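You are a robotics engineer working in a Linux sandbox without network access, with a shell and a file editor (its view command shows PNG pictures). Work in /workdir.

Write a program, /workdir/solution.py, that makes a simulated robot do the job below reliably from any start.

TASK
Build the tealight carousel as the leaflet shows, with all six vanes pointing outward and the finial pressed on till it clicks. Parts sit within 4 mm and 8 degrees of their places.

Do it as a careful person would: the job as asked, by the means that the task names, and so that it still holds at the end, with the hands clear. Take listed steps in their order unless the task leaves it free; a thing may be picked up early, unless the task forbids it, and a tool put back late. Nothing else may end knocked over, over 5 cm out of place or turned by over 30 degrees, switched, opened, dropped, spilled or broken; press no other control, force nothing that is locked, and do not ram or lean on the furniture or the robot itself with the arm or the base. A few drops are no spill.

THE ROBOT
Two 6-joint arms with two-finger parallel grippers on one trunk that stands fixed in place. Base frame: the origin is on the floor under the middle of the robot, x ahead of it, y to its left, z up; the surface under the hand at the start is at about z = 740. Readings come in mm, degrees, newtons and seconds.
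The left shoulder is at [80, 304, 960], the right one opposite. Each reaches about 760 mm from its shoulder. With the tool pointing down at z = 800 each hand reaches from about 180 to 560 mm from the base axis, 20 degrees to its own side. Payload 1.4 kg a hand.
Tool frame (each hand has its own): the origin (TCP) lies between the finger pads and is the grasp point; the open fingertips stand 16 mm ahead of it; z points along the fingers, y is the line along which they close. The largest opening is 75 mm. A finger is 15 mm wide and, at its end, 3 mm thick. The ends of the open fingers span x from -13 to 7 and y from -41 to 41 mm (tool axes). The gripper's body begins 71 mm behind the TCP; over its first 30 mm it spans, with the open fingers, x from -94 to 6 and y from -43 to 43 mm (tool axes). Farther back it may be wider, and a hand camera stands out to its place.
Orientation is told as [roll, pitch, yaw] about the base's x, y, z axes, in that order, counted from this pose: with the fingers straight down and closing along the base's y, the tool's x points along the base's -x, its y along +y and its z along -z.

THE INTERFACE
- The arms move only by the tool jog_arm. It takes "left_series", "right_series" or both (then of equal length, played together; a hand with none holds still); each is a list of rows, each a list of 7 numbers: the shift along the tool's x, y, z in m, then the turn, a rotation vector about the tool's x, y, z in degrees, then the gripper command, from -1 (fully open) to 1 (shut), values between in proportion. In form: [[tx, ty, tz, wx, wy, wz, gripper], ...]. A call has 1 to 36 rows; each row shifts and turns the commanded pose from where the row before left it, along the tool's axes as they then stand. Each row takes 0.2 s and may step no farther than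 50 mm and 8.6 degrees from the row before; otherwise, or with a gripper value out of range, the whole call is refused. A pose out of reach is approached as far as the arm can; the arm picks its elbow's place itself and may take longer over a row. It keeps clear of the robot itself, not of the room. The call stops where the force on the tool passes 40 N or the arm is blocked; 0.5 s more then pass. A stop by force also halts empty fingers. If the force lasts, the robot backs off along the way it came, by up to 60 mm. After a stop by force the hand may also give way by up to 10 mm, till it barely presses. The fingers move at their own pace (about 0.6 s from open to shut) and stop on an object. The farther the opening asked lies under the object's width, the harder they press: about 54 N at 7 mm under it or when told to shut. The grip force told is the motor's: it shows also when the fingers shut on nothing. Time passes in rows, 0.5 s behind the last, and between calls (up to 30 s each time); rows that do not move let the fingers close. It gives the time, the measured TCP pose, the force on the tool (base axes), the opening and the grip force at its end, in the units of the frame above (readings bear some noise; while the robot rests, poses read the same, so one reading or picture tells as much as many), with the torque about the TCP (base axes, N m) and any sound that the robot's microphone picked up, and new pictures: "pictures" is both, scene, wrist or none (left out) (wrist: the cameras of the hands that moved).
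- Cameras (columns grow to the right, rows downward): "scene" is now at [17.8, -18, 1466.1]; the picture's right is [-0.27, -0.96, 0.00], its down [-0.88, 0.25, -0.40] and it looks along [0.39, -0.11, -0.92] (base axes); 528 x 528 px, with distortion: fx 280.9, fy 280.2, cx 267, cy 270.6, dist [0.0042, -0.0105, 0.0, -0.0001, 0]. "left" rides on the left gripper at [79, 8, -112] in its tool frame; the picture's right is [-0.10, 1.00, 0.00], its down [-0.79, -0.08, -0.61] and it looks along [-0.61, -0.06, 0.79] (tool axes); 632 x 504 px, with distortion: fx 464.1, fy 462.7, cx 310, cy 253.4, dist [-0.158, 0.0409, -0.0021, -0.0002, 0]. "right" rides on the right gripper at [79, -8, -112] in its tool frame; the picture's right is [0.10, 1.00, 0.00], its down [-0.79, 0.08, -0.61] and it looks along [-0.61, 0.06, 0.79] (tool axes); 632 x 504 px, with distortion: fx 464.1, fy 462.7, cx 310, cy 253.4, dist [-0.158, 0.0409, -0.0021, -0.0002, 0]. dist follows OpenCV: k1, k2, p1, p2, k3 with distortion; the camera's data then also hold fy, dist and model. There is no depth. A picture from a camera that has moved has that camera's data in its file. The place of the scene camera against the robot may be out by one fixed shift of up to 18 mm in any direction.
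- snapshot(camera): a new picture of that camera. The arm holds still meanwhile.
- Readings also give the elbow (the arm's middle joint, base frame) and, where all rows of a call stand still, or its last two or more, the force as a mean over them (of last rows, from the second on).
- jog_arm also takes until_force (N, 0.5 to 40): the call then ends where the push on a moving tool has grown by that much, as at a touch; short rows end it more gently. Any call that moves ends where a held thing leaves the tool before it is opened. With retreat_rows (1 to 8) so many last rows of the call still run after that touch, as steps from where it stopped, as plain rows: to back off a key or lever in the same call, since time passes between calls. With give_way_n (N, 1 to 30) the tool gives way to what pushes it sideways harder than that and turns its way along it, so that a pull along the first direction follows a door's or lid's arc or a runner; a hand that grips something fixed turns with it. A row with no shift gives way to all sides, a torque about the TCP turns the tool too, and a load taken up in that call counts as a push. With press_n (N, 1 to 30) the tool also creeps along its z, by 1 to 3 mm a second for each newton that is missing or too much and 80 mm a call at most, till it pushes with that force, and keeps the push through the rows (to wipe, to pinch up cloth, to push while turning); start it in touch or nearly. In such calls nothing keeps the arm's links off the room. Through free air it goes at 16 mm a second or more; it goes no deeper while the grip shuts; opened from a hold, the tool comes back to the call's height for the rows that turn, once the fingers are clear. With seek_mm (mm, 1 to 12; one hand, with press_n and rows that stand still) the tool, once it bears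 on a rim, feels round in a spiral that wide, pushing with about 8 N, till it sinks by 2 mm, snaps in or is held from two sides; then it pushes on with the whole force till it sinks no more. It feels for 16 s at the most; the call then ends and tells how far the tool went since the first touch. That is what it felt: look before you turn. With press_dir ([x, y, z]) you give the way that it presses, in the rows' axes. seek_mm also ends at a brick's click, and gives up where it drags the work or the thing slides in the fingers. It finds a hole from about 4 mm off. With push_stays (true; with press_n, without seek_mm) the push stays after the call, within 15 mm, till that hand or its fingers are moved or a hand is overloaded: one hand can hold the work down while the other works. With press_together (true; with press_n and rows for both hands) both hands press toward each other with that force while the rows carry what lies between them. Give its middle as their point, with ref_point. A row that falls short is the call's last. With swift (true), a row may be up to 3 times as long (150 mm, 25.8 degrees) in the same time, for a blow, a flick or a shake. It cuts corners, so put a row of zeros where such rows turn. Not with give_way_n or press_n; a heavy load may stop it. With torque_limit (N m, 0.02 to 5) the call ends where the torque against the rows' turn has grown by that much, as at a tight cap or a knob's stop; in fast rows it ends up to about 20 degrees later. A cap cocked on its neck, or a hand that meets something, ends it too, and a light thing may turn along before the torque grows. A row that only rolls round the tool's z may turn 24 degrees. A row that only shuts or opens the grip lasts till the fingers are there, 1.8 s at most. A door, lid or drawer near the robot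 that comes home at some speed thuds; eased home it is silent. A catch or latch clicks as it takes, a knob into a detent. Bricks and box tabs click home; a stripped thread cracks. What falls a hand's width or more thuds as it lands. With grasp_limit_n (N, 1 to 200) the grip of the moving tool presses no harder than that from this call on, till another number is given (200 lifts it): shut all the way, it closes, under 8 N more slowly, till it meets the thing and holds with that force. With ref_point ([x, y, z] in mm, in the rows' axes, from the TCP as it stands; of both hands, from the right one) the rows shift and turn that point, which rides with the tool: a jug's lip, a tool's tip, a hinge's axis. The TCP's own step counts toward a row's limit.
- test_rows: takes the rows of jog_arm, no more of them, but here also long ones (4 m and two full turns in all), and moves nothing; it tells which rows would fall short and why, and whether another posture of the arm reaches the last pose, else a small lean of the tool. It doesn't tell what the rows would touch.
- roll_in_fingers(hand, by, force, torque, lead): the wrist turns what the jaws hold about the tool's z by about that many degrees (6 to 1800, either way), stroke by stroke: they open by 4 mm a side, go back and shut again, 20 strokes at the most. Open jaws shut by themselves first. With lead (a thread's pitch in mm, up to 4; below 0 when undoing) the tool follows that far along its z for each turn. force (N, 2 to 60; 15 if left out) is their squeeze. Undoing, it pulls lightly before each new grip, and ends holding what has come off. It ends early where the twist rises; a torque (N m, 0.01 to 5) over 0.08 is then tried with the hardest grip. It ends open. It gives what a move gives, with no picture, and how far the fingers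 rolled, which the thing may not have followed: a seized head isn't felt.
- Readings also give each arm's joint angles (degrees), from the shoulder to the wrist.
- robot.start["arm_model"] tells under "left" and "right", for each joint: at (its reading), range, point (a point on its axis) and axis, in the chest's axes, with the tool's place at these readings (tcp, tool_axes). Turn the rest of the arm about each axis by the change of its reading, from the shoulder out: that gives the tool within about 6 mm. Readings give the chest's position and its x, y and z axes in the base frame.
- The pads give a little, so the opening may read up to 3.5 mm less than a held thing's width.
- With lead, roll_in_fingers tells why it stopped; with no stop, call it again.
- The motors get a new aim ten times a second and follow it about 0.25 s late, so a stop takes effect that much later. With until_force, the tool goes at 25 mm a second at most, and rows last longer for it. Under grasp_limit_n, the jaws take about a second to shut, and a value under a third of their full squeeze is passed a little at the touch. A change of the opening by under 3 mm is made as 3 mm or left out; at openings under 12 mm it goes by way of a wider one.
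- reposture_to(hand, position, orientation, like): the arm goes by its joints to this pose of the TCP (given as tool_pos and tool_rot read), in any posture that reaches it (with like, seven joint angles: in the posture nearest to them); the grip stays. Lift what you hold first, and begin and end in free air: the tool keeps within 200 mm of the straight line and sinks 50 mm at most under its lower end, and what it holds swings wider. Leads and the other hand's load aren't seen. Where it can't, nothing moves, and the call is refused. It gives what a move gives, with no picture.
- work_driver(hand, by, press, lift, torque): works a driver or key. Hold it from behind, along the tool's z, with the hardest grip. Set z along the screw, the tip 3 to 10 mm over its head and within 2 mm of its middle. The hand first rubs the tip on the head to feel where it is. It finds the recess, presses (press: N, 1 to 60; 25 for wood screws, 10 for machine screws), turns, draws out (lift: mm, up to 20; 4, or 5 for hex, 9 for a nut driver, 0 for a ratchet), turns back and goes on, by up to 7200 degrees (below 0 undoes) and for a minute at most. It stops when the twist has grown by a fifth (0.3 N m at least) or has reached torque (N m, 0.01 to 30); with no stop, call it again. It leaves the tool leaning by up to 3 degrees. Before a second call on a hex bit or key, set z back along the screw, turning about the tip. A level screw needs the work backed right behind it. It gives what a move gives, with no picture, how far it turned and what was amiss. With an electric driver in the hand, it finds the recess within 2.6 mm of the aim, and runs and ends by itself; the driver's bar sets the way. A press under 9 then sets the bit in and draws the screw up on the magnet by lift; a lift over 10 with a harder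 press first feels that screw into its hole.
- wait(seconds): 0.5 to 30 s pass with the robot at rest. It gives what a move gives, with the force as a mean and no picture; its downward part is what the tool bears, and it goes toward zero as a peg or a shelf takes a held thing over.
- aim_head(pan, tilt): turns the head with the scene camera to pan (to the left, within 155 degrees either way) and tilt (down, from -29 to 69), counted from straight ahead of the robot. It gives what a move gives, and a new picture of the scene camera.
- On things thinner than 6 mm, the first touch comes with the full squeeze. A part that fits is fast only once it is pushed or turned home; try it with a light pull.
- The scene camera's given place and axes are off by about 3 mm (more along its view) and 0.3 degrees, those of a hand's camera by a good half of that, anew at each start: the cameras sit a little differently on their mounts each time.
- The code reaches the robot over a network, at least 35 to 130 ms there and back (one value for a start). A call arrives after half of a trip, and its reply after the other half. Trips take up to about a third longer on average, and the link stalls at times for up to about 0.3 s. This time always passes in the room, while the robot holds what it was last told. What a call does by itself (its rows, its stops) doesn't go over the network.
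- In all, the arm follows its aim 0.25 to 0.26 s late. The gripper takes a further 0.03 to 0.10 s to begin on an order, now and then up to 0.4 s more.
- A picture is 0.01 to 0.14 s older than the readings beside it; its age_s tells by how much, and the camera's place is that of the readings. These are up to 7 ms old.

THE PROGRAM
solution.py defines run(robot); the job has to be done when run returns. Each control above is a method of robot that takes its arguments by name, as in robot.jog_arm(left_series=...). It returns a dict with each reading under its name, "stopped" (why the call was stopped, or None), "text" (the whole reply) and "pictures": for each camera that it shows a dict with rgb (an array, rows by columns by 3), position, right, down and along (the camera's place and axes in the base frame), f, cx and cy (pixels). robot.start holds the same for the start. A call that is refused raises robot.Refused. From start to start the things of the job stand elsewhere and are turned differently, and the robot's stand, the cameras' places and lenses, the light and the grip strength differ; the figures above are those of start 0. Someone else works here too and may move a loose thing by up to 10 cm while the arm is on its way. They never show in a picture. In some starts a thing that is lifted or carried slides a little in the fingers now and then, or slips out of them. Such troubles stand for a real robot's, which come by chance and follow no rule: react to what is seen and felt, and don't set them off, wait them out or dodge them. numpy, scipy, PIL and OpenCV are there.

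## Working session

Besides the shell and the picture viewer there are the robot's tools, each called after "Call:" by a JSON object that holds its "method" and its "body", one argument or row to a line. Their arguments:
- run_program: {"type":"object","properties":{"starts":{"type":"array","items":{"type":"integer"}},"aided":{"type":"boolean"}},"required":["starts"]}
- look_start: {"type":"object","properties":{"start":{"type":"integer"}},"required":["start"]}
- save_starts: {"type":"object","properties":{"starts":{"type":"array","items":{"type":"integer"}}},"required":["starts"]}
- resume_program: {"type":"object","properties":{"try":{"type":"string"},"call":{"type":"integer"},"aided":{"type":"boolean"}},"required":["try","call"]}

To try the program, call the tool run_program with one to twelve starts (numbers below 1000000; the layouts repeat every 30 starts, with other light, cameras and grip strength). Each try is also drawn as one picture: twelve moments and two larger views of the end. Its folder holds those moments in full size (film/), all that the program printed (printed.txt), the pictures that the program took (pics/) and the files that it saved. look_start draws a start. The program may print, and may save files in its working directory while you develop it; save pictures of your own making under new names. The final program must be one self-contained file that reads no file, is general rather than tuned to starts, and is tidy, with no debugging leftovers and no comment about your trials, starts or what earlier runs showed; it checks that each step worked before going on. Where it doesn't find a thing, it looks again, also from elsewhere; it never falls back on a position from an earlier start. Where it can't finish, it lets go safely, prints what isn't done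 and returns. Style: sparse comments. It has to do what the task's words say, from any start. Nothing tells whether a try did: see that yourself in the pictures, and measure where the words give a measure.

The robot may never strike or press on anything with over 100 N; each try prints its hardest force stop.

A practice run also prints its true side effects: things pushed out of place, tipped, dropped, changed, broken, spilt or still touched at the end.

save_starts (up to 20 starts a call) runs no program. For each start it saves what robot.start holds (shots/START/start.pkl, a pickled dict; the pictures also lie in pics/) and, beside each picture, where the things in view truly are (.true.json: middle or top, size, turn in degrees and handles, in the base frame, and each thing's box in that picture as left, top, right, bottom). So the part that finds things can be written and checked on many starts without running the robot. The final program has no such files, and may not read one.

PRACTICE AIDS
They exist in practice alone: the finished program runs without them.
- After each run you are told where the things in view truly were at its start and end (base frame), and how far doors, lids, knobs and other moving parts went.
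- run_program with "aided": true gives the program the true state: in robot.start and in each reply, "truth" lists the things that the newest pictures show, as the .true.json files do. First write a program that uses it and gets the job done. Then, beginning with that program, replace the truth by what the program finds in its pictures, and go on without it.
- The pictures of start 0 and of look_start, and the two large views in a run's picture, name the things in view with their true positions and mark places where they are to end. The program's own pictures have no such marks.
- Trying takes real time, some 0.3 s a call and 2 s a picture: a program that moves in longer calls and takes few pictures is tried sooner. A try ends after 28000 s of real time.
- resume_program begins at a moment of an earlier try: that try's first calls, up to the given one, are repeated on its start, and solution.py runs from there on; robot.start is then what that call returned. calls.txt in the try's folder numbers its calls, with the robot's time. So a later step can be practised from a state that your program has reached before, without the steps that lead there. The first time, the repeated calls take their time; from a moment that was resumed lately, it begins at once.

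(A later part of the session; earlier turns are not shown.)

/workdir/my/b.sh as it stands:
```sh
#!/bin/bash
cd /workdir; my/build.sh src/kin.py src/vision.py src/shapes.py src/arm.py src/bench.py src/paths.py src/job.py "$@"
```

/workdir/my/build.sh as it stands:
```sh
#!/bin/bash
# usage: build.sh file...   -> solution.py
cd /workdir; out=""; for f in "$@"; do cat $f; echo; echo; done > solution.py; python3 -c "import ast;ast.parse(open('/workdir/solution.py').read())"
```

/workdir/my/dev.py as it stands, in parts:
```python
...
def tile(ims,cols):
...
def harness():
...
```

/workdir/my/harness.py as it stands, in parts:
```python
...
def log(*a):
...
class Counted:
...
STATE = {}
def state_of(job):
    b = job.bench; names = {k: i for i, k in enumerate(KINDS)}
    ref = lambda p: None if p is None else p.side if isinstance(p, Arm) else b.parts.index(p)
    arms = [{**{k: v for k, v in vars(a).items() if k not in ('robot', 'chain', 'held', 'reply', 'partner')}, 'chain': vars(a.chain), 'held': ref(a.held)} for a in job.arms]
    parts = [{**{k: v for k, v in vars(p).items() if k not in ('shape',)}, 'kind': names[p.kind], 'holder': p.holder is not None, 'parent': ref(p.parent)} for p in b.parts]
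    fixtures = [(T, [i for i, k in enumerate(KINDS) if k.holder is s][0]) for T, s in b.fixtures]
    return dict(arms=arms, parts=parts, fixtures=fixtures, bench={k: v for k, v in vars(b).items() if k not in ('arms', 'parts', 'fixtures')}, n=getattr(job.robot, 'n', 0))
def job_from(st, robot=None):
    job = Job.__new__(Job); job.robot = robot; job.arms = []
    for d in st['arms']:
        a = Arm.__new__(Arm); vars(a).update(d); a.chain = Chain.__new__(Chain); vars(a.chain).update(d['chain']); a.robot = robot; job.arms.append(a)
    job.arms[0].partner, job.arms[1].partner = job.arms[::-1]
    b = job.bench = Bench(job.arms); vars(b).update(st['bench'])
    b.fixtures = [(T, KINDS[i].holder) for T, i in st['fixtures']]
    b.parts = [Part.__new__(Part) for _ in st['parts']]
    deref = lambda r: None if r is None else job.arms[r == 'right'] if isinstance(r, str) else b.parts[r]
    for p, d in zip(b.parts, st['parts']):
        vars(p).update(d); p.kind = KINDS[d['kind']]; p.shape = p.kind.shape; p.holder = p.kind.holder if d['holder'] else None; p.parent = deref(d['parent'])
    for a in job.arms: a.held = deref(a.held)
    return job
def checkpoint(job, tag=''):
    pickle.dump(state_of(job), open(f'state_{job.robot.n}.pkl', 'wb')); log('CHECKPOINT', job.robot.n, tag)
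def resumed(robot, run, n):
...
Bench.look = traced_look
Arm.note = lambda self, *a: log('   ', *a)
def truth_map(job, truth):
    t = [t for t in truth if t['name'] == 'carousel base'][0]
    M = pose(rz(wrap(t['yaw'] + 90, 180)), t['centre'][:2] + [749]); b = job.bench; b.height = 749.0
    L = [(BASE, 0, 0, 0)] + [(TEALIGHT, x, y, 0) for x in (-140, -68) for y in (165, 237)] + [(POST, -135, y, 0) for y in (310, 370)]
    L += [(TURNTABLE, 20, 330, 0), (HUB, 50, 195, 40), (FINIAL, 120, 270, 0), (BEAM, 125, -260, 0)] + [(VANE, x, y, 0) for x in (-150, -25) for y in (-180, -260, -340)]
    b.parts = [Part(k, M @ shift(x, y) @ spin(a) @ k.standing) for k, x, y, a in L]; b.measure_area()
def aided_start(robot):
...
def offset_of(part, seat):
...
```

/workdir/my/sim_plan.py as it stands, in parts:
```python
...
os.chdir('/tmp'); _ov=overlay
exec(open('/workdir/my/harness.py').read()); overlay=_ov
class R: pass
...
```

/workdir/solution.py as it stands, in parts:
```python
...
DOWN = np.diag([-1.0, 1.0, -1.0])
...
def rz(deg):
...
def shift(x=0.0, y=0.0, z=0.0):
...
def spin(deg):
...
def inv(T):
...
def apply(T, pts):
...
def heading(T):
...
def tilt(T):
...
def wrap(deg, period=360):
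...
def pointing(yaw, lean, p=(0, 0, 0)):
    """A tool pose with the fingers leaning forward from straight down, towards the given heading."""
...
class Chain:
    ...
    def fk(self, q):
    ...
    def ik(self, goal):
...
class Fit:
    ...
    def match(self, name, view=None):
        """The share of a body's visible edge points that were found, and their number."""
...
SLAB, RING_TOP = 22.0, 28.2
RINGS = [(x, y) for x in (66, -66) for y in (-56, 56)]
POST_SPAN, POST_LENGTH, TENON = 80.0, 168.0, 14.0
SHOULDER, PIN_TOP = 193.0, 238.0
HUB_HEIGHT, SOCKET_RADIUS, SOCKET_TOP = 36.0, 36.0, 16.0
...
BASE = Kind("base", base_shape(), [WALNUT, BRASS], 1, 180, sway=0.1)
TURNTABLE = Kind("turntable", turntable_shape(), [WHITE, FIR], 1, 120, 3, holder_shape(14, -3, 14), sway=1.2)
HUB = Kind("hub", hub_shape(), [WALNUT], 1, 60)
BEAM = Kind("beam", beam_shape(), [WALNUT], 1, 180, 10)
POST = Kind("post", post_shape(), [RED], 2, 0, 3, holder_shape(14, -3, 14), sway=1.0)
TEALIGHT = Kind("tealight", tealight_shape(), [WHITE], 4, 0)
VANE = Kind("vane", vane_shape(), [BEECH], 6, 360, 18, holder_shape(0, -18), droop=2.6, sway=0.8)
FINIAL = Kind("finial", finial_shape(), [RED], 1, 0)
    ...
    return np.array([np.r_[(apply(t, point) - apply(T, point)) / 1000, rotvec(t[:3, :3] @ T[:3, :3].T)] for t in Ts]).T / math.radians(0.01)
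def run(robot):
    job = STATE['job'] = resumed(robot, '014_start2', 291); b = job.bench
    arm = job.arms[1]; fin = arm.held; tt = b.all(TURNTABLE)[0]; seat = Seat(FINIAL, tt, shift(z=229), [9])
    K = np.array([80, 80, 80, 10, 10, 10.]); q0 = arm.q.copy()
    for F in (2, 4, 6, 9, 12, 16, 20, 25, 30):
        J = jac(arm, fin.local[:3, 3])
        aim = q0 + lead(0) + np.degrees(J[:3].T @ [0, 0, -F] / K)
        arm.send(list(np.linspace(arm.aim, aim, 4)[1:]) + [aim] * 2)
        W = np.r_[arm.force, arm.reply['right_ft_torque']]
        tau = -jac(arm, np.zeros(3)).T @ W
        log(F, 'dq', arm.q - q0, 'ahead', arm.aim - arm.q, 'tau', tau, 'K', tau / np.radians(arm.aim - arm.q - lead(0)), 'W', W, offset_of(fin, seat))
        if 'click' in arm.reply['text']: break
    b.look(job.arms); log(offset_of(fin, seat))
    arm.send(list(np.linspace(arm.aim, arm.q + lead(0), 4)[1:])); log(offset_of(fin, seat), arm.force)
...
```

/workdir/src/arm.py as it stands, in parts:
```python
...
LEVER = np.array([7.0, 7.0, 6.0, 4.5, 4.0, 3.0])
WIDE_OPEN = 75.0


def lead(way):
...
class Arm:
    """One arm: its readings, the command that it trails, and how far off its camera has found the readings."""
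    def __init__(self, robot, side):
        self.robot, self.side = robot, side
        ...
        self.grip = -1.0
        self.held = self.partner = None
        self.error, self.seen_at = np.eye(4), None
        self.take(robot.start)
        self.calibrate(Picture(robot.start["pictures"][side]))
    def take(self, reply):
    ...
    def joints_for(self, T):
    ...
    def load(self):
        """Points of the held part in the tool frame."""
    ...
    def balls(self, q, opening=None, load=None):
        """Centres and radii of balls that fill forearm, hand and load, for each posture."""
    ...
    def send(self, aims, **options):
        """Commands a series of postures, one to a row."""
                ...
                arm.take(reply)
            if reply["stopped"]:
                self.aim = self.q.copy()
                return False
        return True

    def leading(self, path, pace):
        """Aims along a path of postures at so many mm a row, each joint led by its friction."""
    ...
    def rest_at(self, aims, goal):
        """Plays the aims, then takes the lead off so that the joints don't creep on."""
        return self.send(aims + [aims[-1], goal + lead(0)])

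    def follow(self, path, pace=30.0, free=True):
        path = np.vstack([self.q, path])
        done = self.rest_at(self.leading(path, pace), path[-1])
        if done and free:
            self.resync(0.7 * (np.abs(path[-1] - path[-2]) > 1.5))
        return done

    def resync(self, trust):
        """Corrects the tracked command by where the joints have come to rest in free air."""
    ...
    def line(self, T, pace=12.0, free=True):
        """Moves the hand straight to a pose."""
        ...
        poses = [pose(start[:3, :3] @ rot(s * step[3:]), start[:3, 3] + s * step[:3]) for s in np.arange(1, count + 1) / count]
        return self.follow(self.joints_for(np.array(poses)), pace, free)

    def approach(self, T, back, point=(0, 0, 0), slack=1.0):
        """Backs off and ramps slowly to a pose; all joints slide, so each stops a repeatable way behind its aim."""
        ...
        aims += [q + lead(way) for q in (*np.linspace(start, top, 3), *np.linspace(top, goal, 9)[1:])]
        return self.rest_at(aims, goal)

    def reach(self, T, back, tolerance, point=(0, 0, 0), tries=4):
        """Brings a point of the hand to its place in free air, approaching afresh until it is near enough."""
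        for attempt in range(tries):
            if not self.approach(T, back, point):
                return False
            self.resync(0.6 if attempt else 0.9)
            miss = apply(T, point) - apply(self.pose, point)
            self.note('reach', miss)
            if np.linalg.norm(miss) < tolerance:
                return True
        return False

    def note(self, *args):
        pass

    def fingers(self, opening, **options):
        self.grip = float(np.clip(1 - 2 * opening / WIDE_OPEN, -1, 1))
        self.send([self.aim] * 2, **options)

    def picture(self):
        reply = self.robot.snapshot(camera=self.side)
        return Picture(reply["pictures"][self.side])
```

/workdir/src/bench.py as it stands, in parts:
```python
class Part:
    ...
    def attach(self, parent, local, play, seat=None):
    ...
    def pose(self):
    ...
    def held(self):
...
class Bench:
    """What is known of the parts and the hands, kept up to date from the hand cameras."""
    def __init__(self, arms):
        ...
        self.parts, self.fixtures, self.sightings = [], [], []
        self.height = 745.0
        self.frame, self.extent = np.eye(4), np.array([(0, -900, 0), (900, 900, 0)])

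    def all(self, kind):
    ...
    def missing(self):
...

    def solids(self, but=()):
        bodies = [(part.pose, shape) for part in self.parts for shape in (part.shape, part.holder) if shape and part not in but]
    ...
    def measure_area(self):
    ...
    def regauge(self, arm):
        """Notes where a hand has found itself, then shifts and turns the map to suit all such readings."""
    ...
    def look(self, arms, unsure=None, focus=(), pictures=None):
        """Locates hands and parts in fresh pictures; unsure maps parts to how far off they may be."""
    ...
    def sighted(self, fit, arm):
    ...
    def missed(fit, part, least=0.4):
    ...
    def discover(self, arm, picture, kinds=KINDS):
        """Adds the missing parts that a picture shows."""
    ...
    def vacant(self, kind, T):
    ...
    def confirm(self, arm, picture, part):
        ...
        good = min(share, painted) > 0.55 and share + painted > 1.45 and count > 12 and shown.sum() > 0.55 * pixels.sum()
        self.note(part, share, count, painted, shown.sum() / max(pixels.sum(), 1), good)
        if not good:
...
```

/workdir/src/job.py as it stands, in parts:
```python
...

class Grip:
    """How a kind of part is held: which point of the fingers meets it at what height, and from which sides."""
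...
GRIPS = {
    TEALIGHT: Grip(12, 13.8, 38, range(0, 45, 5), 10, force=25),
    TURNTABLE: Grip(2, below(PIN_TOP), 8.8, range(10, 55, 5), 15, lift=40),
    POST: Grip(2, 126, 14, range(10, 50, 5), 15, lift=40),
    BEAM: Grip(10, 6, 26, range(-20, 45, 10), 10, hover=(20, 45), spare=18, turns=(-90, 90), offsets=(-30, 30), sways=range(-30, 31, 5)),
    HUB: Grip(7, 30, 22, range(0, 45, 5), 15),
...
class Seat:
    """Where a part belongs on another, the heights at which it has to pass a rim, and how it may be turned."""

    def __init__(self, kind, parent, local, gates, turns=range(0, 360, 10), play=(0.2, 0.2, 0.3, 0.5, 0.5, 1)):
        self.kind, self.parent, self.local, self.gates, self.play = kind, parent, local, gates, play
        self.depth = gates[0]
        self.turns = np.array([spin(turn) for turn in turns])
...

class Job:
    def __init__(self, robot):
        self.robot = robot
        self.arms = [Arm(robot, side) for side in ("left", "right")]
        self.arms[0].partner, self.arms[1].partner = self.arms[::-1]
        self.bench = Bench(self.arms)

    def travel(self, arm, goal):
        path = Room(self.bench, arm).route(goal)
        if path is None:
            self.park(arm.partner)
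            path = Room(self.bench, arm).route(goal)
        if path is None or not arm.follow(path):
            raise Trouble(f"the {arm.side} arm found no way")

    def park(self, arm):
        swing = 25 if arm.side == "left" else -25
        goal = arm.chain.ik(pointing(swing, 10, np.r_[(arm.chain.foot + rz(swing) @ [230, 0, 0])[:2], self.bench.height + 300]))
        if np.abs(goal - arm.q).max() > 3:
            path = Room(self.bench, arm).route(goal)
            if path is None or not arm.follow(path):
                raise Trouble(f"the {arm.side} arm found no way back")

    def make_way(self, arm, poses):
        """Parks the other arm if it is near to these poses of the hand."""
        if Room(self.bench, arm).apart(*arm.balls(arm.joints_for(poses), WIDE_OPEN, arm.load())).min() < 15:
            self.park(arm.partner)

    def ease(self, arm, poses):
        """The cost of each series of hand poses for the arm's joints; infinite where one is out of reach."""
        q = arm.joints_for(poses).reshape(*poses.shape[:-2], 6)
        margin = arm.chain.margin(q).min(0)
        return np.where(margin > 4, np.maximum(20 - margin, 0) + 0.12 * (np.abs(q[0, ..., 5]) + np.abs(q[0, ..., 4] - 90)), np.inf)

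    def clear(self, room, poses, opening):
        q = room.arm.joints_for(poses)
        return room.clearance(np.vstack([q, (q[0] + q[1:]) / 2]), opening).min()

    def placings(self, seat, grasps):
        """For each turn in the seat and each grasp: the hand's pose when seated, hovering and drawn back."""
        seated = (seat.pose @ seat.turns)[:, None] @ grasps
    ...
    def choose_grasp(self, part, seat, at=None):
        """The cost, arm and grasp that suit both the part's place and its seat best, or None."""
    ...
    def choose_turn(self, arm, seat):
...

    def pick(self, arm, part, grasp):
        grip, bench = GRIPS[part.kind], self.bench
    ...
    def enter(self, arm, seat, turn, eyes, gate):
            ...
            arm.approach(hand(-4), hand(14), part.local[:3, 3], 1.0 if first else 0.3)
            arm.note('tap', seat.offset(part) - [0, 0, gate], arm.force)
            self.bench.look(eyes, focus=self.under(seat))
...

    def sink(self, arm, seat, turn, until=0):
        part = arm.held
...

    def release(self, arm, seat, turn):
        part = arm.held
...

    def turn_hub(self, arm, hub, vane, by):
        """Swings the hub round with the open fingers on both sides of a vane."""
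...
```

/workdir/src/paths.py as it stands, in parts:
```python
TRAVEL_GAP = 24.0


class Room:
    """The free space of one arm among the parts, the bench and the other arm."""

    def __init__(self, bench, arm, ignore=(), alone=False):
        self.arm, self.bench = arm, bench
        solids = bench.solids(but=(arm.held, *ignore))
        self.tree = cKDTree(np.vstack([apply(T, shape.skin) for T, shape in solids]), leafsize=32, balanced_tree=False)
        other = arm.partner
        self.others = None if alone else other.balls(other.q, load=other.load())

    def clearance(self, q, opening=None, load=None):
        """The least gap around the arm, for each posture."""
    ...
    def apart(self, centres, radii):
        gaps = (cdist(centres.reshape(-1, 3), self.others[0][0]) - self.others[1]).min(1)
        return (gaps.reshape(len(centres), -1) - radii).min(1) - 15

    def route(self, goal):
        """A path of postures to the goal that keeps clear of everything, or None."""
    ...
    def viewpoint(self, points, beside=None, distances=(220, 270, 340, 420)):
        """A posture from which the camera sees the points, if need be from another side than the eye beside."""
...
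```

```bash
cd /workdir && python3 - <<'EOF'
p='/workdir/src/arm.py'; s=open(p).read()
s=s.replace('''WIDE_OPEN = 75.0
''','''STIFFNESS = np.array([80, 80, 80, 10, 10, 10])  # N m per radian
WIDE_OPEN = 75.0


class Trouble(Exception):
    pass
''')
s=s.replace('''            if reply["stopped"]:
                self.aim = self.q.copy()
                return False
        return True
''','''            self.snapped |= "heard" in reply["text"] and ("snap" in reply["text"] or "click" in reply["text"])
            if reply["stopped"] or "out of reach" in reply["text"]:
                self.aim = self.q + lead(0)
                raise Trouble(f"the {self.side} arm was stopped: {reply['stopped'] or 'out of reach'}")
            if self.held and not self.holds(self.held):
                raise Trouble(f"the {self.held.kind.name} has left the fingers")

    def holds(self, part):
        return self.opening > GRIPS[part.kind].width - 5.5
''')
s=s.replace('''        self.held = self.partner = None
''','''        self.held = self.partner = None
        self.snapped = False
''')
s=s.replace("return self.send(aims + [aims[-1], goal + lead(0)])","self.send(aims + [aims[-1], goal + lead(0)])")
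s=s.replace('''        done = self.rest_at(self.leading(path, pace), path[-1])
        if done and free:
            self.resync(0.7 * (np.abs(path[-1] - path[-2]) > 1.5))
        return done
''','''        self.rest_at(self.leading(path, pace), path[-1])
        if free:
            self.resync(0.7 * (np.abs(path[-1] - path[-2]) > 1.5))
''')
s=s.replace("return self.follow(self.joints_for(np.array(poses)), pace, free)","self.follow(self.joints_for(np.array(poses)), pace, free)")
s=s.replace("return self.rest_at(aims, goal)","self.rest_at(aims, goal)")
s=s.replace('''            if not self.approach(T, back, point):
                return False
''','''            self.approach(T, back, point)
''')
s=s.replace('''            if np.linalg.norm(miss) < tolerance:
                return True
        return False
''','''            if np.linalg.norm(miss) < tolerance:
                return

    def press(self, point, forces):
        """Pushes straight down with a point of the hand, harder and harder until something snaps home."""
        start, self.snapped = self.q.copy(), False
        for force in forces:
            heights = (self.chain.fk(self.q + np.r_[np.zeros((1, 6)), 0.01 * np.eye(6)]) @ np.r_[point, 1])[:, 2]
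            levers = (heights[1:] - heights[0]) / math.radians(0.01) / 1000
            aim = start + lead(0) - np.degrees(force * levers / STIFFNESS)
            self.send([*np.linspace(self.aim, aim, 4)[1:], aim, aim])
            self.note('press', force, self.force, self.q - start)
            if self.snapped:
                break
        self.send(np.linspace(self.aim, start + lead(0), 5)[1:])
        return self.snapped
''')
open(p,'w').write(s)

p='/workdir/src/paths.py'; s=open(p).read()
s=s.replace('''    def __init__(self, bench, arm, ignore=(), alone=False):
        self.arm, self.bench = arm, bench
        solids = bench.solids(but=(arm.held, *ignore))
        self.tree = cKDTree(np.vstack([apply(T, shape.skin) for T, shape in solids]), leafsize=32, balanced_tree=False)
        other = arm.partner
        self.others = None if alone else other.balls(other.q, load=other.load())
''','''    def __init__(self, bench, arm, ignore=(), alone=False, ahead=()):
        """Ahead are postures that the other arm is about to take."""
        self.arm, self.bench = arm, bench
        skins = [apply(T, shape.skin) for T, shape in bench.solids(but=(arm.held, *ignore))]
        self.tree = cKDTree(np.vstack(skins + [np.zeros(3)]), leafsize=32, balanced_tree=False)
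        centres, radii = arm.partner.balls(np.array([arm.partner.q, *ahead]))
        self.others = None if alone else (centres.reshape(-1, 3), np.tile(radii, len(centres)))
''')
s=s.replace('''        gaps = (cdist(centres.reshape(-1, 3), self.others[0][0]) - self.others[1]).min(1)
        return (gaps.reshape(len(centres), -1) - radii).min(1) - 15
''','''        gaps = (cdist(centres.reshape(-1, 3), self.others[0]) - self.others[1]).min(1)
        return (gaps.reshape(len(centres), -1) - radii).min(1) - ARM_GAP
''')
s=s.replace("TRAVEL_GAP = 24.0\n","TRAVEL_GAP = 24.0\nARM_GAP = 32.0  # kept between the two arms on top of any other gap\n")
open(p,'w').write(s)

p='/workdir/src/job.py'; s=open(p).read()
s=s[s.index('class Grip:'):s.index('class Job:')]
s+='''class Job:
    def __init__(self, robot):
        self.robot = robot
        self.arms = [Arm(robot, side) for side in ("left", "right")]
        self.arms[0].partner, self.arms[1].partner = self.arms[::-1]
        self.bench = Bench(self.arms)
        self.spots = []

    def note(self, *args):
        pass

    def travel(self, arm, goal):
        if np.abs(goal - arm.q).max() < 0.5:
            return
        path = Room(self.bench, arm).route(goal)
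        if path is None:
            self.park(arm.partner)
            path = Room(self.bench, arm).route(goal)
        if path is None:
            raise Trouble(f"the {arm.side} arm finds no way")
        arm.follow(path)

    def station(self, arm, inward, lean=10):
        """A posture high above the bench, swung so many degrees towards the other arm."""
        swing = inward if arm.side == "right" else -inward
        place = arm.chain.foot + rz(swing) @ [235, 0, 0]
        return arm.chain.ik(pointing(swing, lean, (place[0], place[1], self.bench.height + 290)))

    def park(self, arm):
        goal = self.station(arm, -25)
        if np.abs(goal - arm.q).max() > 3:
            path = Room(self.bench, arm).route(goal)
            if path is None:
                raise Trouble(f"the {arm.side} arm finds no way back")
            arm.follow(path)

    def make_way(self, arm, poses):
        """Parks the other arm if it is near to these poses of the hand."""
        if Room(self.bench, arm).apart(*arm.balls(arm.joints_for(poses), WIDE_OPEN, arm.load())).min() < TRAVEL_GAP:
            self.park(arm.partner)

    def scan(self, arm, goal):
        """Looks for missing parts from one posture; tells whether the camera knew where it was."""
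        bench = self.bench
        if arm.opening < WIDE_OPEN - 3:
            arm.fingers(WIDE_OPEN)
        self.travel(arm, goal)
        picture = arm.picture()
        fit = bench.look([arm], pictures={arm: picture})
        if not bench.parts or bench.sighted(fit, arm):
            bench.discover(arm, picture)
            return bool(bench.parts)
        return False

    def stations(self):
        left, right = self.arms
        for lean, step in ((10, 0), (24, 12), (0, -12), (17, 6)):
            for arm, angles in ((right, (25, 0, -25, -48)), (left, (45, 20, -5))):
                for angle in angles:
                    yield arm, self.station(arm, angle + step, lean)

    def survey(self):
        for arm, goal in self.stations():
            if self.scan(arm, goal):
                self.bench.regauge(arm)
            self.note('survey', arm.side, goal[0], [k.name for k in self.bench.missing()])
            if not self.bench.missing():
                return self.bench.measure_area()
        raise Trouble("not found: " + ", ".join(kind.name for kind in self.bench.missing()))

    def search(self, near):
        """Looks for a lost part, first around the place where it was last known."""
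        bench = self.bench
        ring = np.array([rz(a) @ [70, 0, 0] + [near[0], near[1], bench.height + 30] for a in range(0, 360, 45)])
        free = sorted((arm for arm in self.arms if not arm.held), key=lambda arm: np.linalg.norm(arm.pose[:3, 3] - near))
        eye = None
        for arm in free * 2:
            goal = Room(bench, arm).viewpoint(ring, eye, (340, 420))
            if goal is not None and bench.missing():
                self.scan(arm, goal)
                eye = (arm.pose @ arm.mount)[:3, 3]
        for arm, goal in self.stations():
            if arm in free and bench.missing():
                self.scan(arm, goal)
        if bench.missing():
            raise Trouble("not found again: " + ", ".join(kind.name for kind in bench.missing()))

'''
old=open(p).read()
s+=old[old.index('    def ease(self'):old.index('    def pick(self')]
s+='''    def fetch(self, seat):
        """Takes up a part for the seat, if need be by way of a free spot that both hands reach."""
        loose = sorted((part for part in self.bench.all(seat.kind) if not part.seated), key=lambda part: part.pose[0, 3])
        for part in loose:
            choice = self.choose_grasp(part, seat)
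            if choice:
                return self.pick(choice[1], part, choice[2])
        part, options = loose[0], []
        for spot in self.spots if seat.kind.holder is None else []:
            halt = Seat(seat.kind, None, shift(*spot, self.bench.height), [])
            if self.bench.vacant(seat.kind, halt.pose):
                first, second = self.choose_grasp(part, halt), self.choose_grasp(part, seat, halt.pose)
                if first and second:
                    options.append((first[0] + second[0], first, halt))
        if not options:
            raise Trouble(f"the {seat.kind.name} can't be reached")
        _, (_, arm, grasp), halt = min(options, key=lambda option: option[0])
        self.place(self.pick(arm, part, grasp), halt)
        return self.fetch(seat)

    def check(self, arm, part):
        """Looks at a part that is about to be gripped."""
        if self.bench.missed(self.bench.look([arm], focus=[part]), part):
            self.bench.lose(part)
            raise Trouble(f"the {part.kind.name} is not where it was")

    def pick(self, arm, part, grasp):
        grip, bench = GRIPS[part.kind], self.bench
        self.note('GRASP', part.kind.name, arm.side, tilt(grasp @ pose(DOWN)), heading(part.pose @ grasp @ pose(DOWN)))
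        arm.fingers(grip.opening)
        self.make_way(arm, np.array([part.pose @ grasp, shift(z=grip.lift) @ part.pose @ grasp, grip.before(part.pose @ grasp)]))
        self.travel(arm, arm.joints_for(grip.before(part.pose @ grasp)))
        self.check(arm, part)
        arm.line(grip.before(part.pose @ grasp, 0.4))
        self.check(arm, part)
        for _ in range(3):
            arm.reach(part.pose @ grasp, grip.before(part.pose @ grasp, 0.35), 1.6)
            self.check(arm, part)
            if np.linalg.norm((part.pose @ grasp - arm.pose)[:3, 3]) < 3:
                break
        else:
            raise Trouble(f"the hand doesn't get to the {part.kind.name}")
        local, place = inv(arm.pose) @ part.pose, part.pose
        arm.fingers(0, grasp_limit_n=grip.force)
        self.note('opening', arm.opening)
        if not arm.holds(part) or arm.opening > grip.width + 5:
            raise Trouble(f"the fingers missed the {part.kind.name}")
        if part.holder:
            bench.fixtures.append((place, part.holder))
            part.holder = None
        elif part.kind in (TEALIGHT, HUB):
            self.spots.append(place[:2, 3])
        local[1, 3] -= apply(local, grasp[:3, 3])[1]
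        arm.held = part
        part.attach(arm, local, (0.5, 0.15, 0.5, 0.3, 0.7, 0.4))
        arm.line(shift(z=grip.lift) @ arm.pose, pace=6)
        bench.look([arm], {part: (1.5, 0.4, 1.5, 1.5, 3, 2)})
        return arm

    def watch(self, arm, points, poses):
        """Brings the other hand's camera to where it sees the points from the side, clear of these hand poses."""
        other = arm.partner
        goal = Room(self.bench, other, ahead=arm.joints_for(poses)).viewpoint(points, (arm.pose @ arm.mount)[:3, 3])
        if goal is None:
            return [arm]
        if other.opening < WIDE_OPEN - 3:
            other.fingers(WIDE_OPEN)
        if np.abs(goal - other.q).max() > 3:
            self.travel(other, goal)
        return [arm, other]

    def hand_at(self, arm, seat, turn, height, trim=(0, 0, 0)):
        return seat.pose @ shift(*trim) @ shift(z=height) @ turn @ inv(arm.held.local)

    def inspect(self, eyes, seat):
        fit = self.bench.look(eyes, focus=[seat.parent] if seat.parent else [])
        if seat.parent and self.bench.missed(fit, seat.parent):
            raise Trouble(f"the {seat.parent.kind.name} is not where it was")
        return fit

    def place(self, arm, seat):
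        part, bench = arm.held, self.bench
        turn = self.choose_turn(arm, seat)
        seated = self.hand_at(arm, seat, turn, 0)
        poses = np.array([seated, seated @ shift(z=-40), self.hand_at(arm, seat, turn, seat.depth + 26)])
        self.make_way(arm, poses)
        self.travel(arm, arm.joints_for(poses[2]))
        ring = np.array([rz(a) @ [14, 0, z] for a in range(0, 360, 45) for z in (seat.depth + 2, seat.depth + 12)])
        eyes = self.watch(arm, apply(seat.pose, ring), poses[:2])
        self.inspect(eyes, seat)
        self.note('hover', offset_of(part, seat), len(eyes))
        for gate in seat.gates:
            self.enter(arm, seat, turn, eyes, gate)
        self.sink(arm, seat, turn)
        self.inspect(eyes, seat)
        self.note('sunk', offset_of(part, seat))
        if np.linalg.norm(seat.offset(part)) > (3.5 if seat.gates else 6):
            raise Trouble(f"the {part.kind.name} doesn't go home")
        if seat.forces and not arm.press(part.local[:3, 3], seat.forces):
            raise Trouble(f"the {part.kind.name} doesn't click")
        arm.held = None
        part.attach(seat.parent, seat.local @ turn, seat.play)
        arm.fingers(arm.opening + 14)
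        arm.line(arm.pose @ shift(z=-40), pace=8)
        fit = bench.look(eyes, {part: (1, 1, 2, 2, 2, 3)})
        self.note('END', offset_of(part, seat), fit.match(part))
        if bench.missed(fit, part):
            bench.lose(part)
            raise Trouble(f"the {part.kind.name} has left its seat")
        return arm, part

    def enter(self, arm, seat, turn, eyes, gate):
        """Taps the part lightly on a rim, correcting by sight, until it slips past."""
        part, trim, first = arm.held, np.zeros(3), gate == seat.depth

        def hand(height):
            return self.hand_at(arm, seat, turn, gate + height, trim)

        if first:
            arm.reach(hand(6), hand(23), 1.3, part.local[:3, 3], 3)
        else:
            self.sink(arm, seat, turn, gate + 8)
        self.inspect(eyes, seat)
        for _ in range(8):
            arm.approach(hand(-4), hand(14), part.local[:3, 3], 1.0 if first else 0.3)
            self.note('tap', seat.offset(part) - [0, 0, gate], arm.force)
            self.inspect(eyes, seat)
            offset = seat.offset(part)
            self.note('seen', offset_of(part, seat))
            if offset[2] < gate - 1.8:
                return
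            trim[:2] -= np.clip(0.5 * offset[:2], -1, 1)
        raise Trouble(f"the {part.kind.name} doesn't go in")

'''
s+=old[old.index('    def sink(self'):old.index('    def release(self')].replace('arm.note','self.note')
s+=old[old.index('    def turn_hub(self'):]
s+='''
    def withdraw(self):
        """Gets both hands clear of the parts after a step has gone wrong, and finds what has been lost."""
        bench = self.bench
        for arm in self.arms:
            if arm.held and not arm.holds(arm.held):
                bench.lose(arm.held)
            if not arm.held and arm.grip > 0.9:
                arm.fingers(arm.opening + 16)
            for _ in range(5):
                if Room(bench, arm, alone=True).clearance(arm.q, load=arm.load())[0] > 8:
                    break
                arm.line(shift(z=25) @ arm.pose if arm.held else shift(z=10) @ arm.pose @ shift(z=-25), pace=6)
        if bench.missing():
            self.search(bench.lost_at)

    def persist(self, step, *args):
        """Does a step, starting it afresh whenever it goes wrong."""
        for attempt in range(6):
            try:
                if attempt:
                    self.withdraw()
                return step(*args)
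            except Trouble as trouble:
                self.note('TROUBLE', trouble)
                last = trouble
        raise last

    def fit(self, seat):
        holding = [arm for arm in self.arms if arm.held]
        return self.place(holding[0] if holding else self.fetch(seat), seat)

    def align(self, arm, vane, bearing):
        """Turns the hub until a vane points the given way."""
        by = wrap(bearing - heading(vane.pose))
        while abs(by) > 4:
            self.turn_hub(arm, vane.parent, vane, by)
            before, by = by, wrap(bearing - heading(vane.pose))
            self.note('HUB', before, by)
            if abs(by) > max(abs(before) - 1, 4):
                raise Trouble("the hub doesn't turn")

    def build(self):
        """Follows the leaflet, and yields the name of each step before it begins."""
        yield "finding the parts"
        self.survey()
        base = self.bench.all(BASE)[0]

        def put(*args, **options):
            return self.persist(self.fit, Seat(*args, **options))

        yield "tealights"
        for x, y in sorted(RINGS, key=lambda at: -apply(base.pose, (*at, 0))[0]):
            put(TEALIGHT, base, shift(x, y, SLAB), [6.2])
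        yield "turntable"
        _, turntable = put(TURNTABLE, base, shift(z=8), [14], (0, 120, 240), (0.2, 0.2, 0.2, 0.4, 0.4, 3))
        yield "posts"
        for y in sorted((-POST_SPAN, POST_SPAN), key=lambda y: apply(base.pose, (0, y, 0))[1]):
            put(POST, base, shift(0, y, 8), [14])
        yield "beam"
        put(BEAM, base, shift(z=162), [84, 39, 14], (0, 180))
        yield "hub"
        _, hub = put(HUB, turntable, shift(z=SHOULDER), [45], range(30, 390, 60), (0.2, 0.2, 0.2, 0.5, 0.5, 3))
        yield "vanes"
        bearing = 30 + wrap(heading(base.pose), 60)
        first = 60 * round((bearing - heading(hub.pose)) / 60)
        for k in range(6):
            socket = spin(first + 60 * k) @ shift(SOCKET_RADIUS, 0, SOCKET_TOP)
            arm, vane = put(VANE, hub, socket, [14], (0,), (0.3, 0.3, 0.3, 1, 2, 1.5))
            self.persist(self.align, arm, vane, bearing - 60 * (k < 5))
        yield "finial"
        put(FINIAL, turntable, shift(z=SHOULDER + HUB_HEIGHT), [9], forces=range(8, 37, 4))
        yield "clearing the hands"
        for arm in self.arms:
            self.persist(self.park, arm)
'''
s=s.replace('''turns=range(0, 360, 10), play=(0.2, 0.2, 0.3, 0.5, 0.5, 1)):
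        self.kind, self.parent, self.local, self.gates, self.play = kind, parent, local, gates, play
        self.depth = gates[0]''','''turns=range(0, 360, 10), play=(0.2, 0.2, 0.3, 0.5, 0.5, 1), forces=()):
        self.kind, self.parent, self.local, self.gates, self.play, self.forces = kind, parent, local, gates, play, forces
        self.depth = max(gates, default=0)''')
open(p,'w').write(s)

p='/workdir/src/bench.py'; s=open(p).read()
s=s.replace('''    def solids(self, but=()):''','''    def lose(self, part):
        self.lost_at = part.pose[:3, 3]
        self.parts.remove(part)
        if part.held:
            part.parent.held = None

    def solids(self, but=()):''')
s=s.replace("        self.height = 745.0\n","        self.height, self.lost_at = 745.0, None\n")
open(p,'w').write(s)

p='/workdir/my/harness.py'; s=open(p).read()
s=s.replace("Arm.note = lambda self, *a: log('   ', *a)","""Arm.note = lambda self, *a: log('     ', *a)
def job_note(self, *a):
    log('' if a[0] in ('GRASP', 'END', 'TROUBLE', 'HUB') else '   ', *a, f'[{self.robot.n} t={self.robot.t:.0f}]' if a[0] in ('GRASP', 'END', 'TROUBLE') else '')
    if a[0] in ('END', 'TROUBLE'): checkpoint(self)
    if a[0] == 'TROUBLE': print('TROUBLE', self.robot.n, a[1])
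Job.note = job_note
Bench.note = lambda self, p, *a: log('      found' if a[-1] else '      reject', p.kind.name, p.pose[:2, 3].round(0), np.round(a[:-1], 2)) if a[-1] or a[0] > 0.55 else None""")
s=s.replace("n=getattr(job.robot, 'n', 0))","n=getattr(job.robot, 'n', 0), spots=job.spots)").replace("job.robot = robot; job.arms = []","job.robot = robot; job.arms = []; job.spots = st.get('spots', [])")
s=s.replace("; log('CHECKPOINT', job.robot.n, tag)","")
open(p,'w').write(s)
open('/workdir/my/full.py','w').write('''def run(robot):
    job = STATE['job'] = Job(Counted(robot)); t0 = time.time()
    try:
        for step in job.build():
            log('STEP', step, job.robot.n, f'real {time.time() - t0:.0f} cpu {time.process_time():.0f}')
            if step == STOP_AT: break
        print('done', job.robot.n, f'real {time.time() - t0:.0f} cpu {time.process_time():.0f}')
    except Trouble as t:
        print('FAILED', step, t); log('FAILED', step, t)
''')
EOF
echo 'STOP_AT = "tealights"' > my/stop.py; my/b.sh my/harness.py my/stop.py my/full.py; python3 -c "exec(open('solution.py').read())"
```

```text
(no output)
```

Call:
{"method": "run_program", "body": {
  "starts": [9,19,20,4],
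  "aided": true
}}

```text
start 9: the program ran to its end; ended at 28 s after 12 calls; force stops 0; side effects: none; picture: runs/016_start9/film.png
truly, at the start (base frame, mm): carousel base middle [517.0, -187.0, 763.0], turned -89.0 degrees; tree turntable middle [533.0, 144.0, 871.0], turned -89.0 degrees; tealight middle [375.0, -23.0, 757.0], turned -89.0 degrees; tealight middle [374.0, 49.0, 757.0], turned -89.0 degrees; tealight middle [447.0, -22.0, 757.0], turned -89.0 degrees; tealight middle [446.0, 50.0, 757.0], turned -89.0 degrees; turned post middle [379.0, 122.0, 836.0], turned -89.0 degrees; turned post middle [378.0, 182.0, 836.0], turned -89.0 degrees; top beam middle [644.0, -445.0, 765.0], turned -89.0 degrees; spoked hub middle [565.0, 9.0, 767.0], turned -79.0 degrees; fan vane middle [405.0, -368.0, 769.0], turned 1.0 degrees; fan vane middle [406.0, -448.0, 769.0], turned 1.0 degrees; fan vane middle [407.0, -528.0, 769.0], turned 1.0 degrees; fan vane middle [530.0, -366.0, 769.0], turned 1.0 degrees; fan vane middle [531.0, -446.0, 769.0], turned 1.0 degrees; fan vane middle [532.0, -526.0, 769.0], turned 1.0 degrees
truly, at the end (base frame, mm): carousel base middle [517.0, -187.0, 763.0], turned -89.0 degrees; tree turntable middle [533.0, 144.0, 871.0], turned -89.0 degrees; tealight middle [375.0, -23.0, 757.0], turned -89.0 degrees; tealight middle [374.0, 49.0, 757.0], turned -89.0 degrees; tealight middle [447.0, -22.0, 757.0], turned -89.0 degrees; tealight middle [446.0, 50.0, 757.0], turned -89.0 degrees; turned post middle [379.0, 122.0, 836.0], turned -89.0 degrees; turned post middle [378.0, 182.0, 836.0], turned -89.0 degrees; top beam middle [644.0, -445.0, 765.0], turned -89.0 degrees; spoked hub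 middle [565.0, 9.0, 767.0], turned -79.0 degrees; fan vane middle [405.0, -368.0, 769.0], turned 1.0 degrees; fan vane middle [406.0, -448.0, 769.0], turned 1.0 degrees; fan vane middle [407.0, -528.0, 769.0], turned 1.0 degrees; fan vane middle [530.0, -366.0, 769.0], turned 1.0 degrees; fan vane middle [531.0, -446.0, 769.0], turned 1.0 degrees; fan vane middle [532.0, -526.0, 769.0], turned 1.0 degrees
done 12 real 31 cpu 12

start 19: the program ran to its end; ended at 31 s after 14 calls; force stops 0; side effects: none; picture: runs/016_start19/film.png
truly, at the start (base frame, mm): carousel base middle [470.0, -43.0, 763.0], turned -89.0 degrees; tree turntable middle [484.0, 288.0, 871.0], turned -89.0 degrees; tealight middle [327.0, 120.0, 757.0], turned -89.0 degrees; tealight middle [326.0, 192.0, 757.0], turned -89.0 degrees; tealight middle [399.0, 121.0, 757.0], turned -89.0 degrees; tealight middle [398.0, 193.0, 757.0], turned -89.0 degrees; turned post middle [329.0, 265.0, 836.0], turned -89.0 degrees; turned post middle [328.0, 325.0, 836.0], turned -89.0 degrees; top beam middle [600.0, -300.0, 765.0], turned -89.0 degrees; spoked hub middle [516.0, 153.0, 767.0], turned -79.0 degrees; fan vane middle [360.0, -225.0, 769.0], turned 1.0 degrees; fan vane middle [361.0, -305.0, 769.0], turned 1.0 degrees; fan vane middle [363.0, -385.0, 769.0], turned 1.0 degrees; fan vane middle [485.0, -223.0, 769.0], turned 1.0 degrees; fan vane middle [486.0, -303.0, 769.0], turned 1.0 degrees; fan vane middle [488.0, -382.0, 769.0], turned 1.0 degrees
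truly, at the end (base frame, mm): carousel base middle [470.0, -43.0, 763.0], turned -89.0 degrees; tree turntable middle [484.0, 288.0, 871.0], turned -89.0 degrees; tealight middle [327.0, 120.0, 757.0], turned -89.0 degrees; tealight middle [326.0, 192.0, 757.0], turned -89.0 degrees; tealight middle [399.0, 121.0, 757.0], turned -89.0 degrees; tealight middle [398.0, 193.0, 757.0], turned -89.0 degrees; turned post middle [329.0, 265.0, 836.0], turned -89.0 degrees; turned post middle [328.0, 325.0, 836.0], turned -89.0 degrees; top beam middle [600.0, -300.0, 765.0], turned -89.0 degrees; spoked hub middle [516.0, 153.0, 767.0], turned -79.0 degrees; fan vane middle [360.0, -225.0, 769.0], turned 1.0 degrees; fan vane middle [361.0, -305.0, 769.0], turned 1.0 degrees; fan vane middle [363.0, -385.0, 769.0], turned 1.0 degrees; fan vane middle [485.0, -223.0, 769.0], turned 1.0 degrees; fan vane middle [486.0, -303.0, 769.0], turned 1.0 degrees; fan vane middle [488.0, -382.0, 769.0], turned 1.0 degrees
done 14 real 31 cpu 12

start 20: the program ran to its end; ended at 28 s after 12 calls; force stops 0; side effects: none; picture: runs/016_start20/film.png
truly, at the start (base frame, mm): carousel base middle [411.0, -176.0, 763.0], turned -90.0 degrees; tree turntable middle [431.0, 154.0, 871.0], turned -90.0 degrees; tealight middle [271.0, -12.0, 757.0], turned -90.0 degrees; tealight middle [271.0, 60.0, 757.0], turned -90.0 degrees; tealight middle [343.0, -12.0, 757.0], turned -90.0 degrees; tealight middle [343.0, 60.0, 757.0], turned -90.0 degrees; turned post middle [276.0, 133.0, 836.0], turned -90.0 degrees; turned post middle [276.0, 193.0, 836.0], turned -90.0 degrees; top beam middle [537.0, -436.0, 765.0], turned -90.0 degrees; spoked hub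 middle [461.0, 19.0, 767.0], turned -80.0 degrees; fan vane middle [298.0, -357.0, 769.0], turned 0.0 degrees; fan vane middle [298.0, -437.0, 769.0], turned 0.0 degrees; fan vane middle [299.0, -517.0, 769.0], turned 0.0 degrees; fan vane middle [423.0, -356.0, 769.0], turned 0.0 degrees; fan vane middle [423.0, -436.0, 769.0], turned 0.0 degrees; fan vane middle [424.0, -516.0, 769.0], turned 0.0 degrees
truly, at the end (base frame, mm): carousel base middle [411.0, -176.0, 763.0], turned -90.0 degrees; tree turntable middle [431.0, 154.0, 871.0], turned -90.0 degrees; tealight middle [271.0, -12.0, 757.0], turned -90.0 degrees; tealight middle [271.0, 60.0, 757.0], turned -90.0 degrees; tealight middle [343.0, -12.0, 757.0], turned -90.0 degrees; tealight middle [343.0, 60.0, 757.0], turned -90.0 degrees; turned post middle [276.0, 133.0, 836.0], turned -90.0 degrees; turned post middle [276.0, 193.0, 836.0], turned -90.0 degrees; top beam middle [537.0, -436.0, 765.0], turned -90.0 degrees; spoked hub middle [461.0, 19.0, 767.0], turned -80.0 degrees; fan vane middle [298.0, -357.0, 769.0], turned 0.0 degrees; fan vane middle [298.0, -437.0, 769.0], turned 0.0 degrees; fan vane middle [299.0, -517.0, 769.0], turned 0.0 degrees; fan vane middle [423.0, -356.0, 769.0], turned 0.0 degrees; fan vane middle [423.0, -436.0, 769.0], turned 0.0 degrees; fan vane middle [424.0, -516.0, 769.0], turned 0.0 degrees
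done 12 real 31 cpu 13

start 4: the program ran to its end; ended at 27 s after 12 calls; force stops 0; side effects: none; picture: runs/016_start4/film.png
truly, at the start (base frame, mm): carousel base middle [464.0, -127.0, 763.0], turned -89.0 degrees; tree turntable middle [480.0, 204.0, 871.0], turned -89.0 degrees; tealight middle [322.0, 37.0, 757.0], turned -89.0 degrees; tealight middle [321.0, 109.0, 757.0], turned -89.0 degrees; tealight middle [394.0, 38.0, 757.0], turned -89.0 degrees; tealight middle [393.0, 110.0, 757.0], turned -89.0 degrees; turned post middle [325.0, 182.0, 836.0], turned -89.0 degrees; turned post middle [324.0, 242.0, 836.0], turned -89.0 degrees; top beam middle [592.0, -385.0, 765.0], turned -89.0 degrees; spoked hub middle [511.0, 69.0, 767.0], turned -79.0 degrees; fan vane middle [353.0, -308.0, 769.0], turned 1.0 degrees; fan vane middle [354.0, -388.0, 769.0], turned 1.0 degrees; fan vane middle [355.0, -468.0, 769.0], turned 1.0 degrees; fan vane middle [478.0, -306.0, 769.0], turned 1.0 degrees; fan vane middle [479.0, -386.0, 769.0], turned 1.0 degrees; fan vane middle [480.0, -466.0, 769.0], turned 1.0 degrees
truly, at the end (base frame, mm): carousel base middle [464.0, -127.0, 763.0], turned -89.0 degrees; tree turntable middle [480.0, 204.0, 871.0], turned -89.0 degrees; tealight middle [322.0, 37.0, 757.0], turned -89.0 degrees; tealight middle [321.0, 109.0, 757.0], turned -89.0 degrees; tealight middle [394.0, 38.0, 757.0], turned -89.0 degrees; tealight middle [393.0, 110.0, 757.0], turned -89.0 degrees; turned post middle [325.0, 182.0, 836.0], turned -89.0 degrees; turned post middle [324.0, 242.0, 836.0], turned -89.0 degrees; top beam middle [592.0, -385.0, 765.0], turned -89.0 degrees; spoked hub middle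 [511.0, 69.0, 767.0], turned -79.0 degrees; fan vane middle [353.0, -308.0, 769.0], turned 1.0 degrees; fan vane middle [354.0, -388.0, 769.0], turned 1.0 degrees; fan vane middle [355.0, -468.0, 769.0], turned 1.0 degrees; fan vane middle [478.0, -306.0, 769.0], turned 1.0 degrees; fan vane middle [479.0, -386.0, 769.0], turned 1.0 degrees; fan vane middle [480.0, -466.0, 769.0], turned 1.0 degrees
done 12 real 28 cpu 12
```

```bash
cd /workdir && cat runs/016_start9/out.txt | cut -c1-150; grep -c reject runs/016_*/out.txt; echo 'STOP_AT = None' > my/stop.py; my/b.sh my/harness.py my/stop.py my/full.py
```

```text
STEP finding the parts 0 real 0 cpu 1
  look 2 r 0/0 d=0.0mm,0.0° 0.0s
      found base [ 519. -195.] [  0.99 541.     0.79   0.92]
      reject turntable [556. 131.] [ 0.95 80.    0.62  0.44]
      found hub [579.  -2.] [  0.96 303.     0.71   1.  ]
      found post [393. 116.] [ 0.91 65.    0.84  0.58]
      found post [425. 238.] [ 0.55 56.    0.91  0.57]
      found tealight [384. -24.] [ 0.88 68.    0.93  1.  ]
      found tealight [458. -28.] [ 0.95 65.    0.91  1.  ]
      found tealight [387.  49.] [ 0.9  61.    0.91  0.98]
      found tealight [461.  44.] [ 0.92 37.    0.91  0.67]
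      found vane [ 495. -375.] [  0.83 127.     0.8    1.  ]
      found vane [ 366. -372.] [ 0.89 62.    0.88  1.  ]
      found finial [649.  72.] [ 1.   26.    0.76  1.  ]
    survey right 25.0 ['turntable', 'beam', 'vane'] 
  look 4 r 1134/1218 d=5.6mm,0.4° 0.4s
      found vane [ 485. -540.] [  0.91 117.     0.85   1.  ]
      found vane [ 363. -453.] [  0.84 143.     0.78   1.  ]
      found vane [ 358. -535.] [  0.87 146.     0.86   1.  ]
      found vane [ 487. -459.] [ 0.78 85.    0.73  0.79]
    survey right 0.0 ['turntable', 'beam'] 
  look 6 r 893/992 d=5.2mm,0.3° 0.4s
      found beam [ 642. -462.] [  0.88 165.     0.78   0.86]
    survey right -25.0 ['turntable'] 
  look 8 r 634/727 d=3.2mm,0.5° 0.3s
    survey right -48.0 ['turntable'] 
  look 10 l 941/1255 d=20.5mm,5.9° post3:0.07/152 1.0s
      reject turntable [548. 138.] [  0.86 372.     0.51   1.  ]
    survey left -45.0 ['turntable'] 
  look 12 l 790/1068 d=4.0mm,0.1° post3:0.11/141 vane8:0.39/51 0.4s
      found turntable [533. 145.] [  0.84 323.     0.62   1.  ]
    survey left -20.0 [] 
STEP tealights 12 real 31 cpu 12
runs/016_start19/out.txt:3
runs/016_start20/out.txt:3
runs/016_start4/out.txt:5
runs/016_start9/out.txt:2
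```

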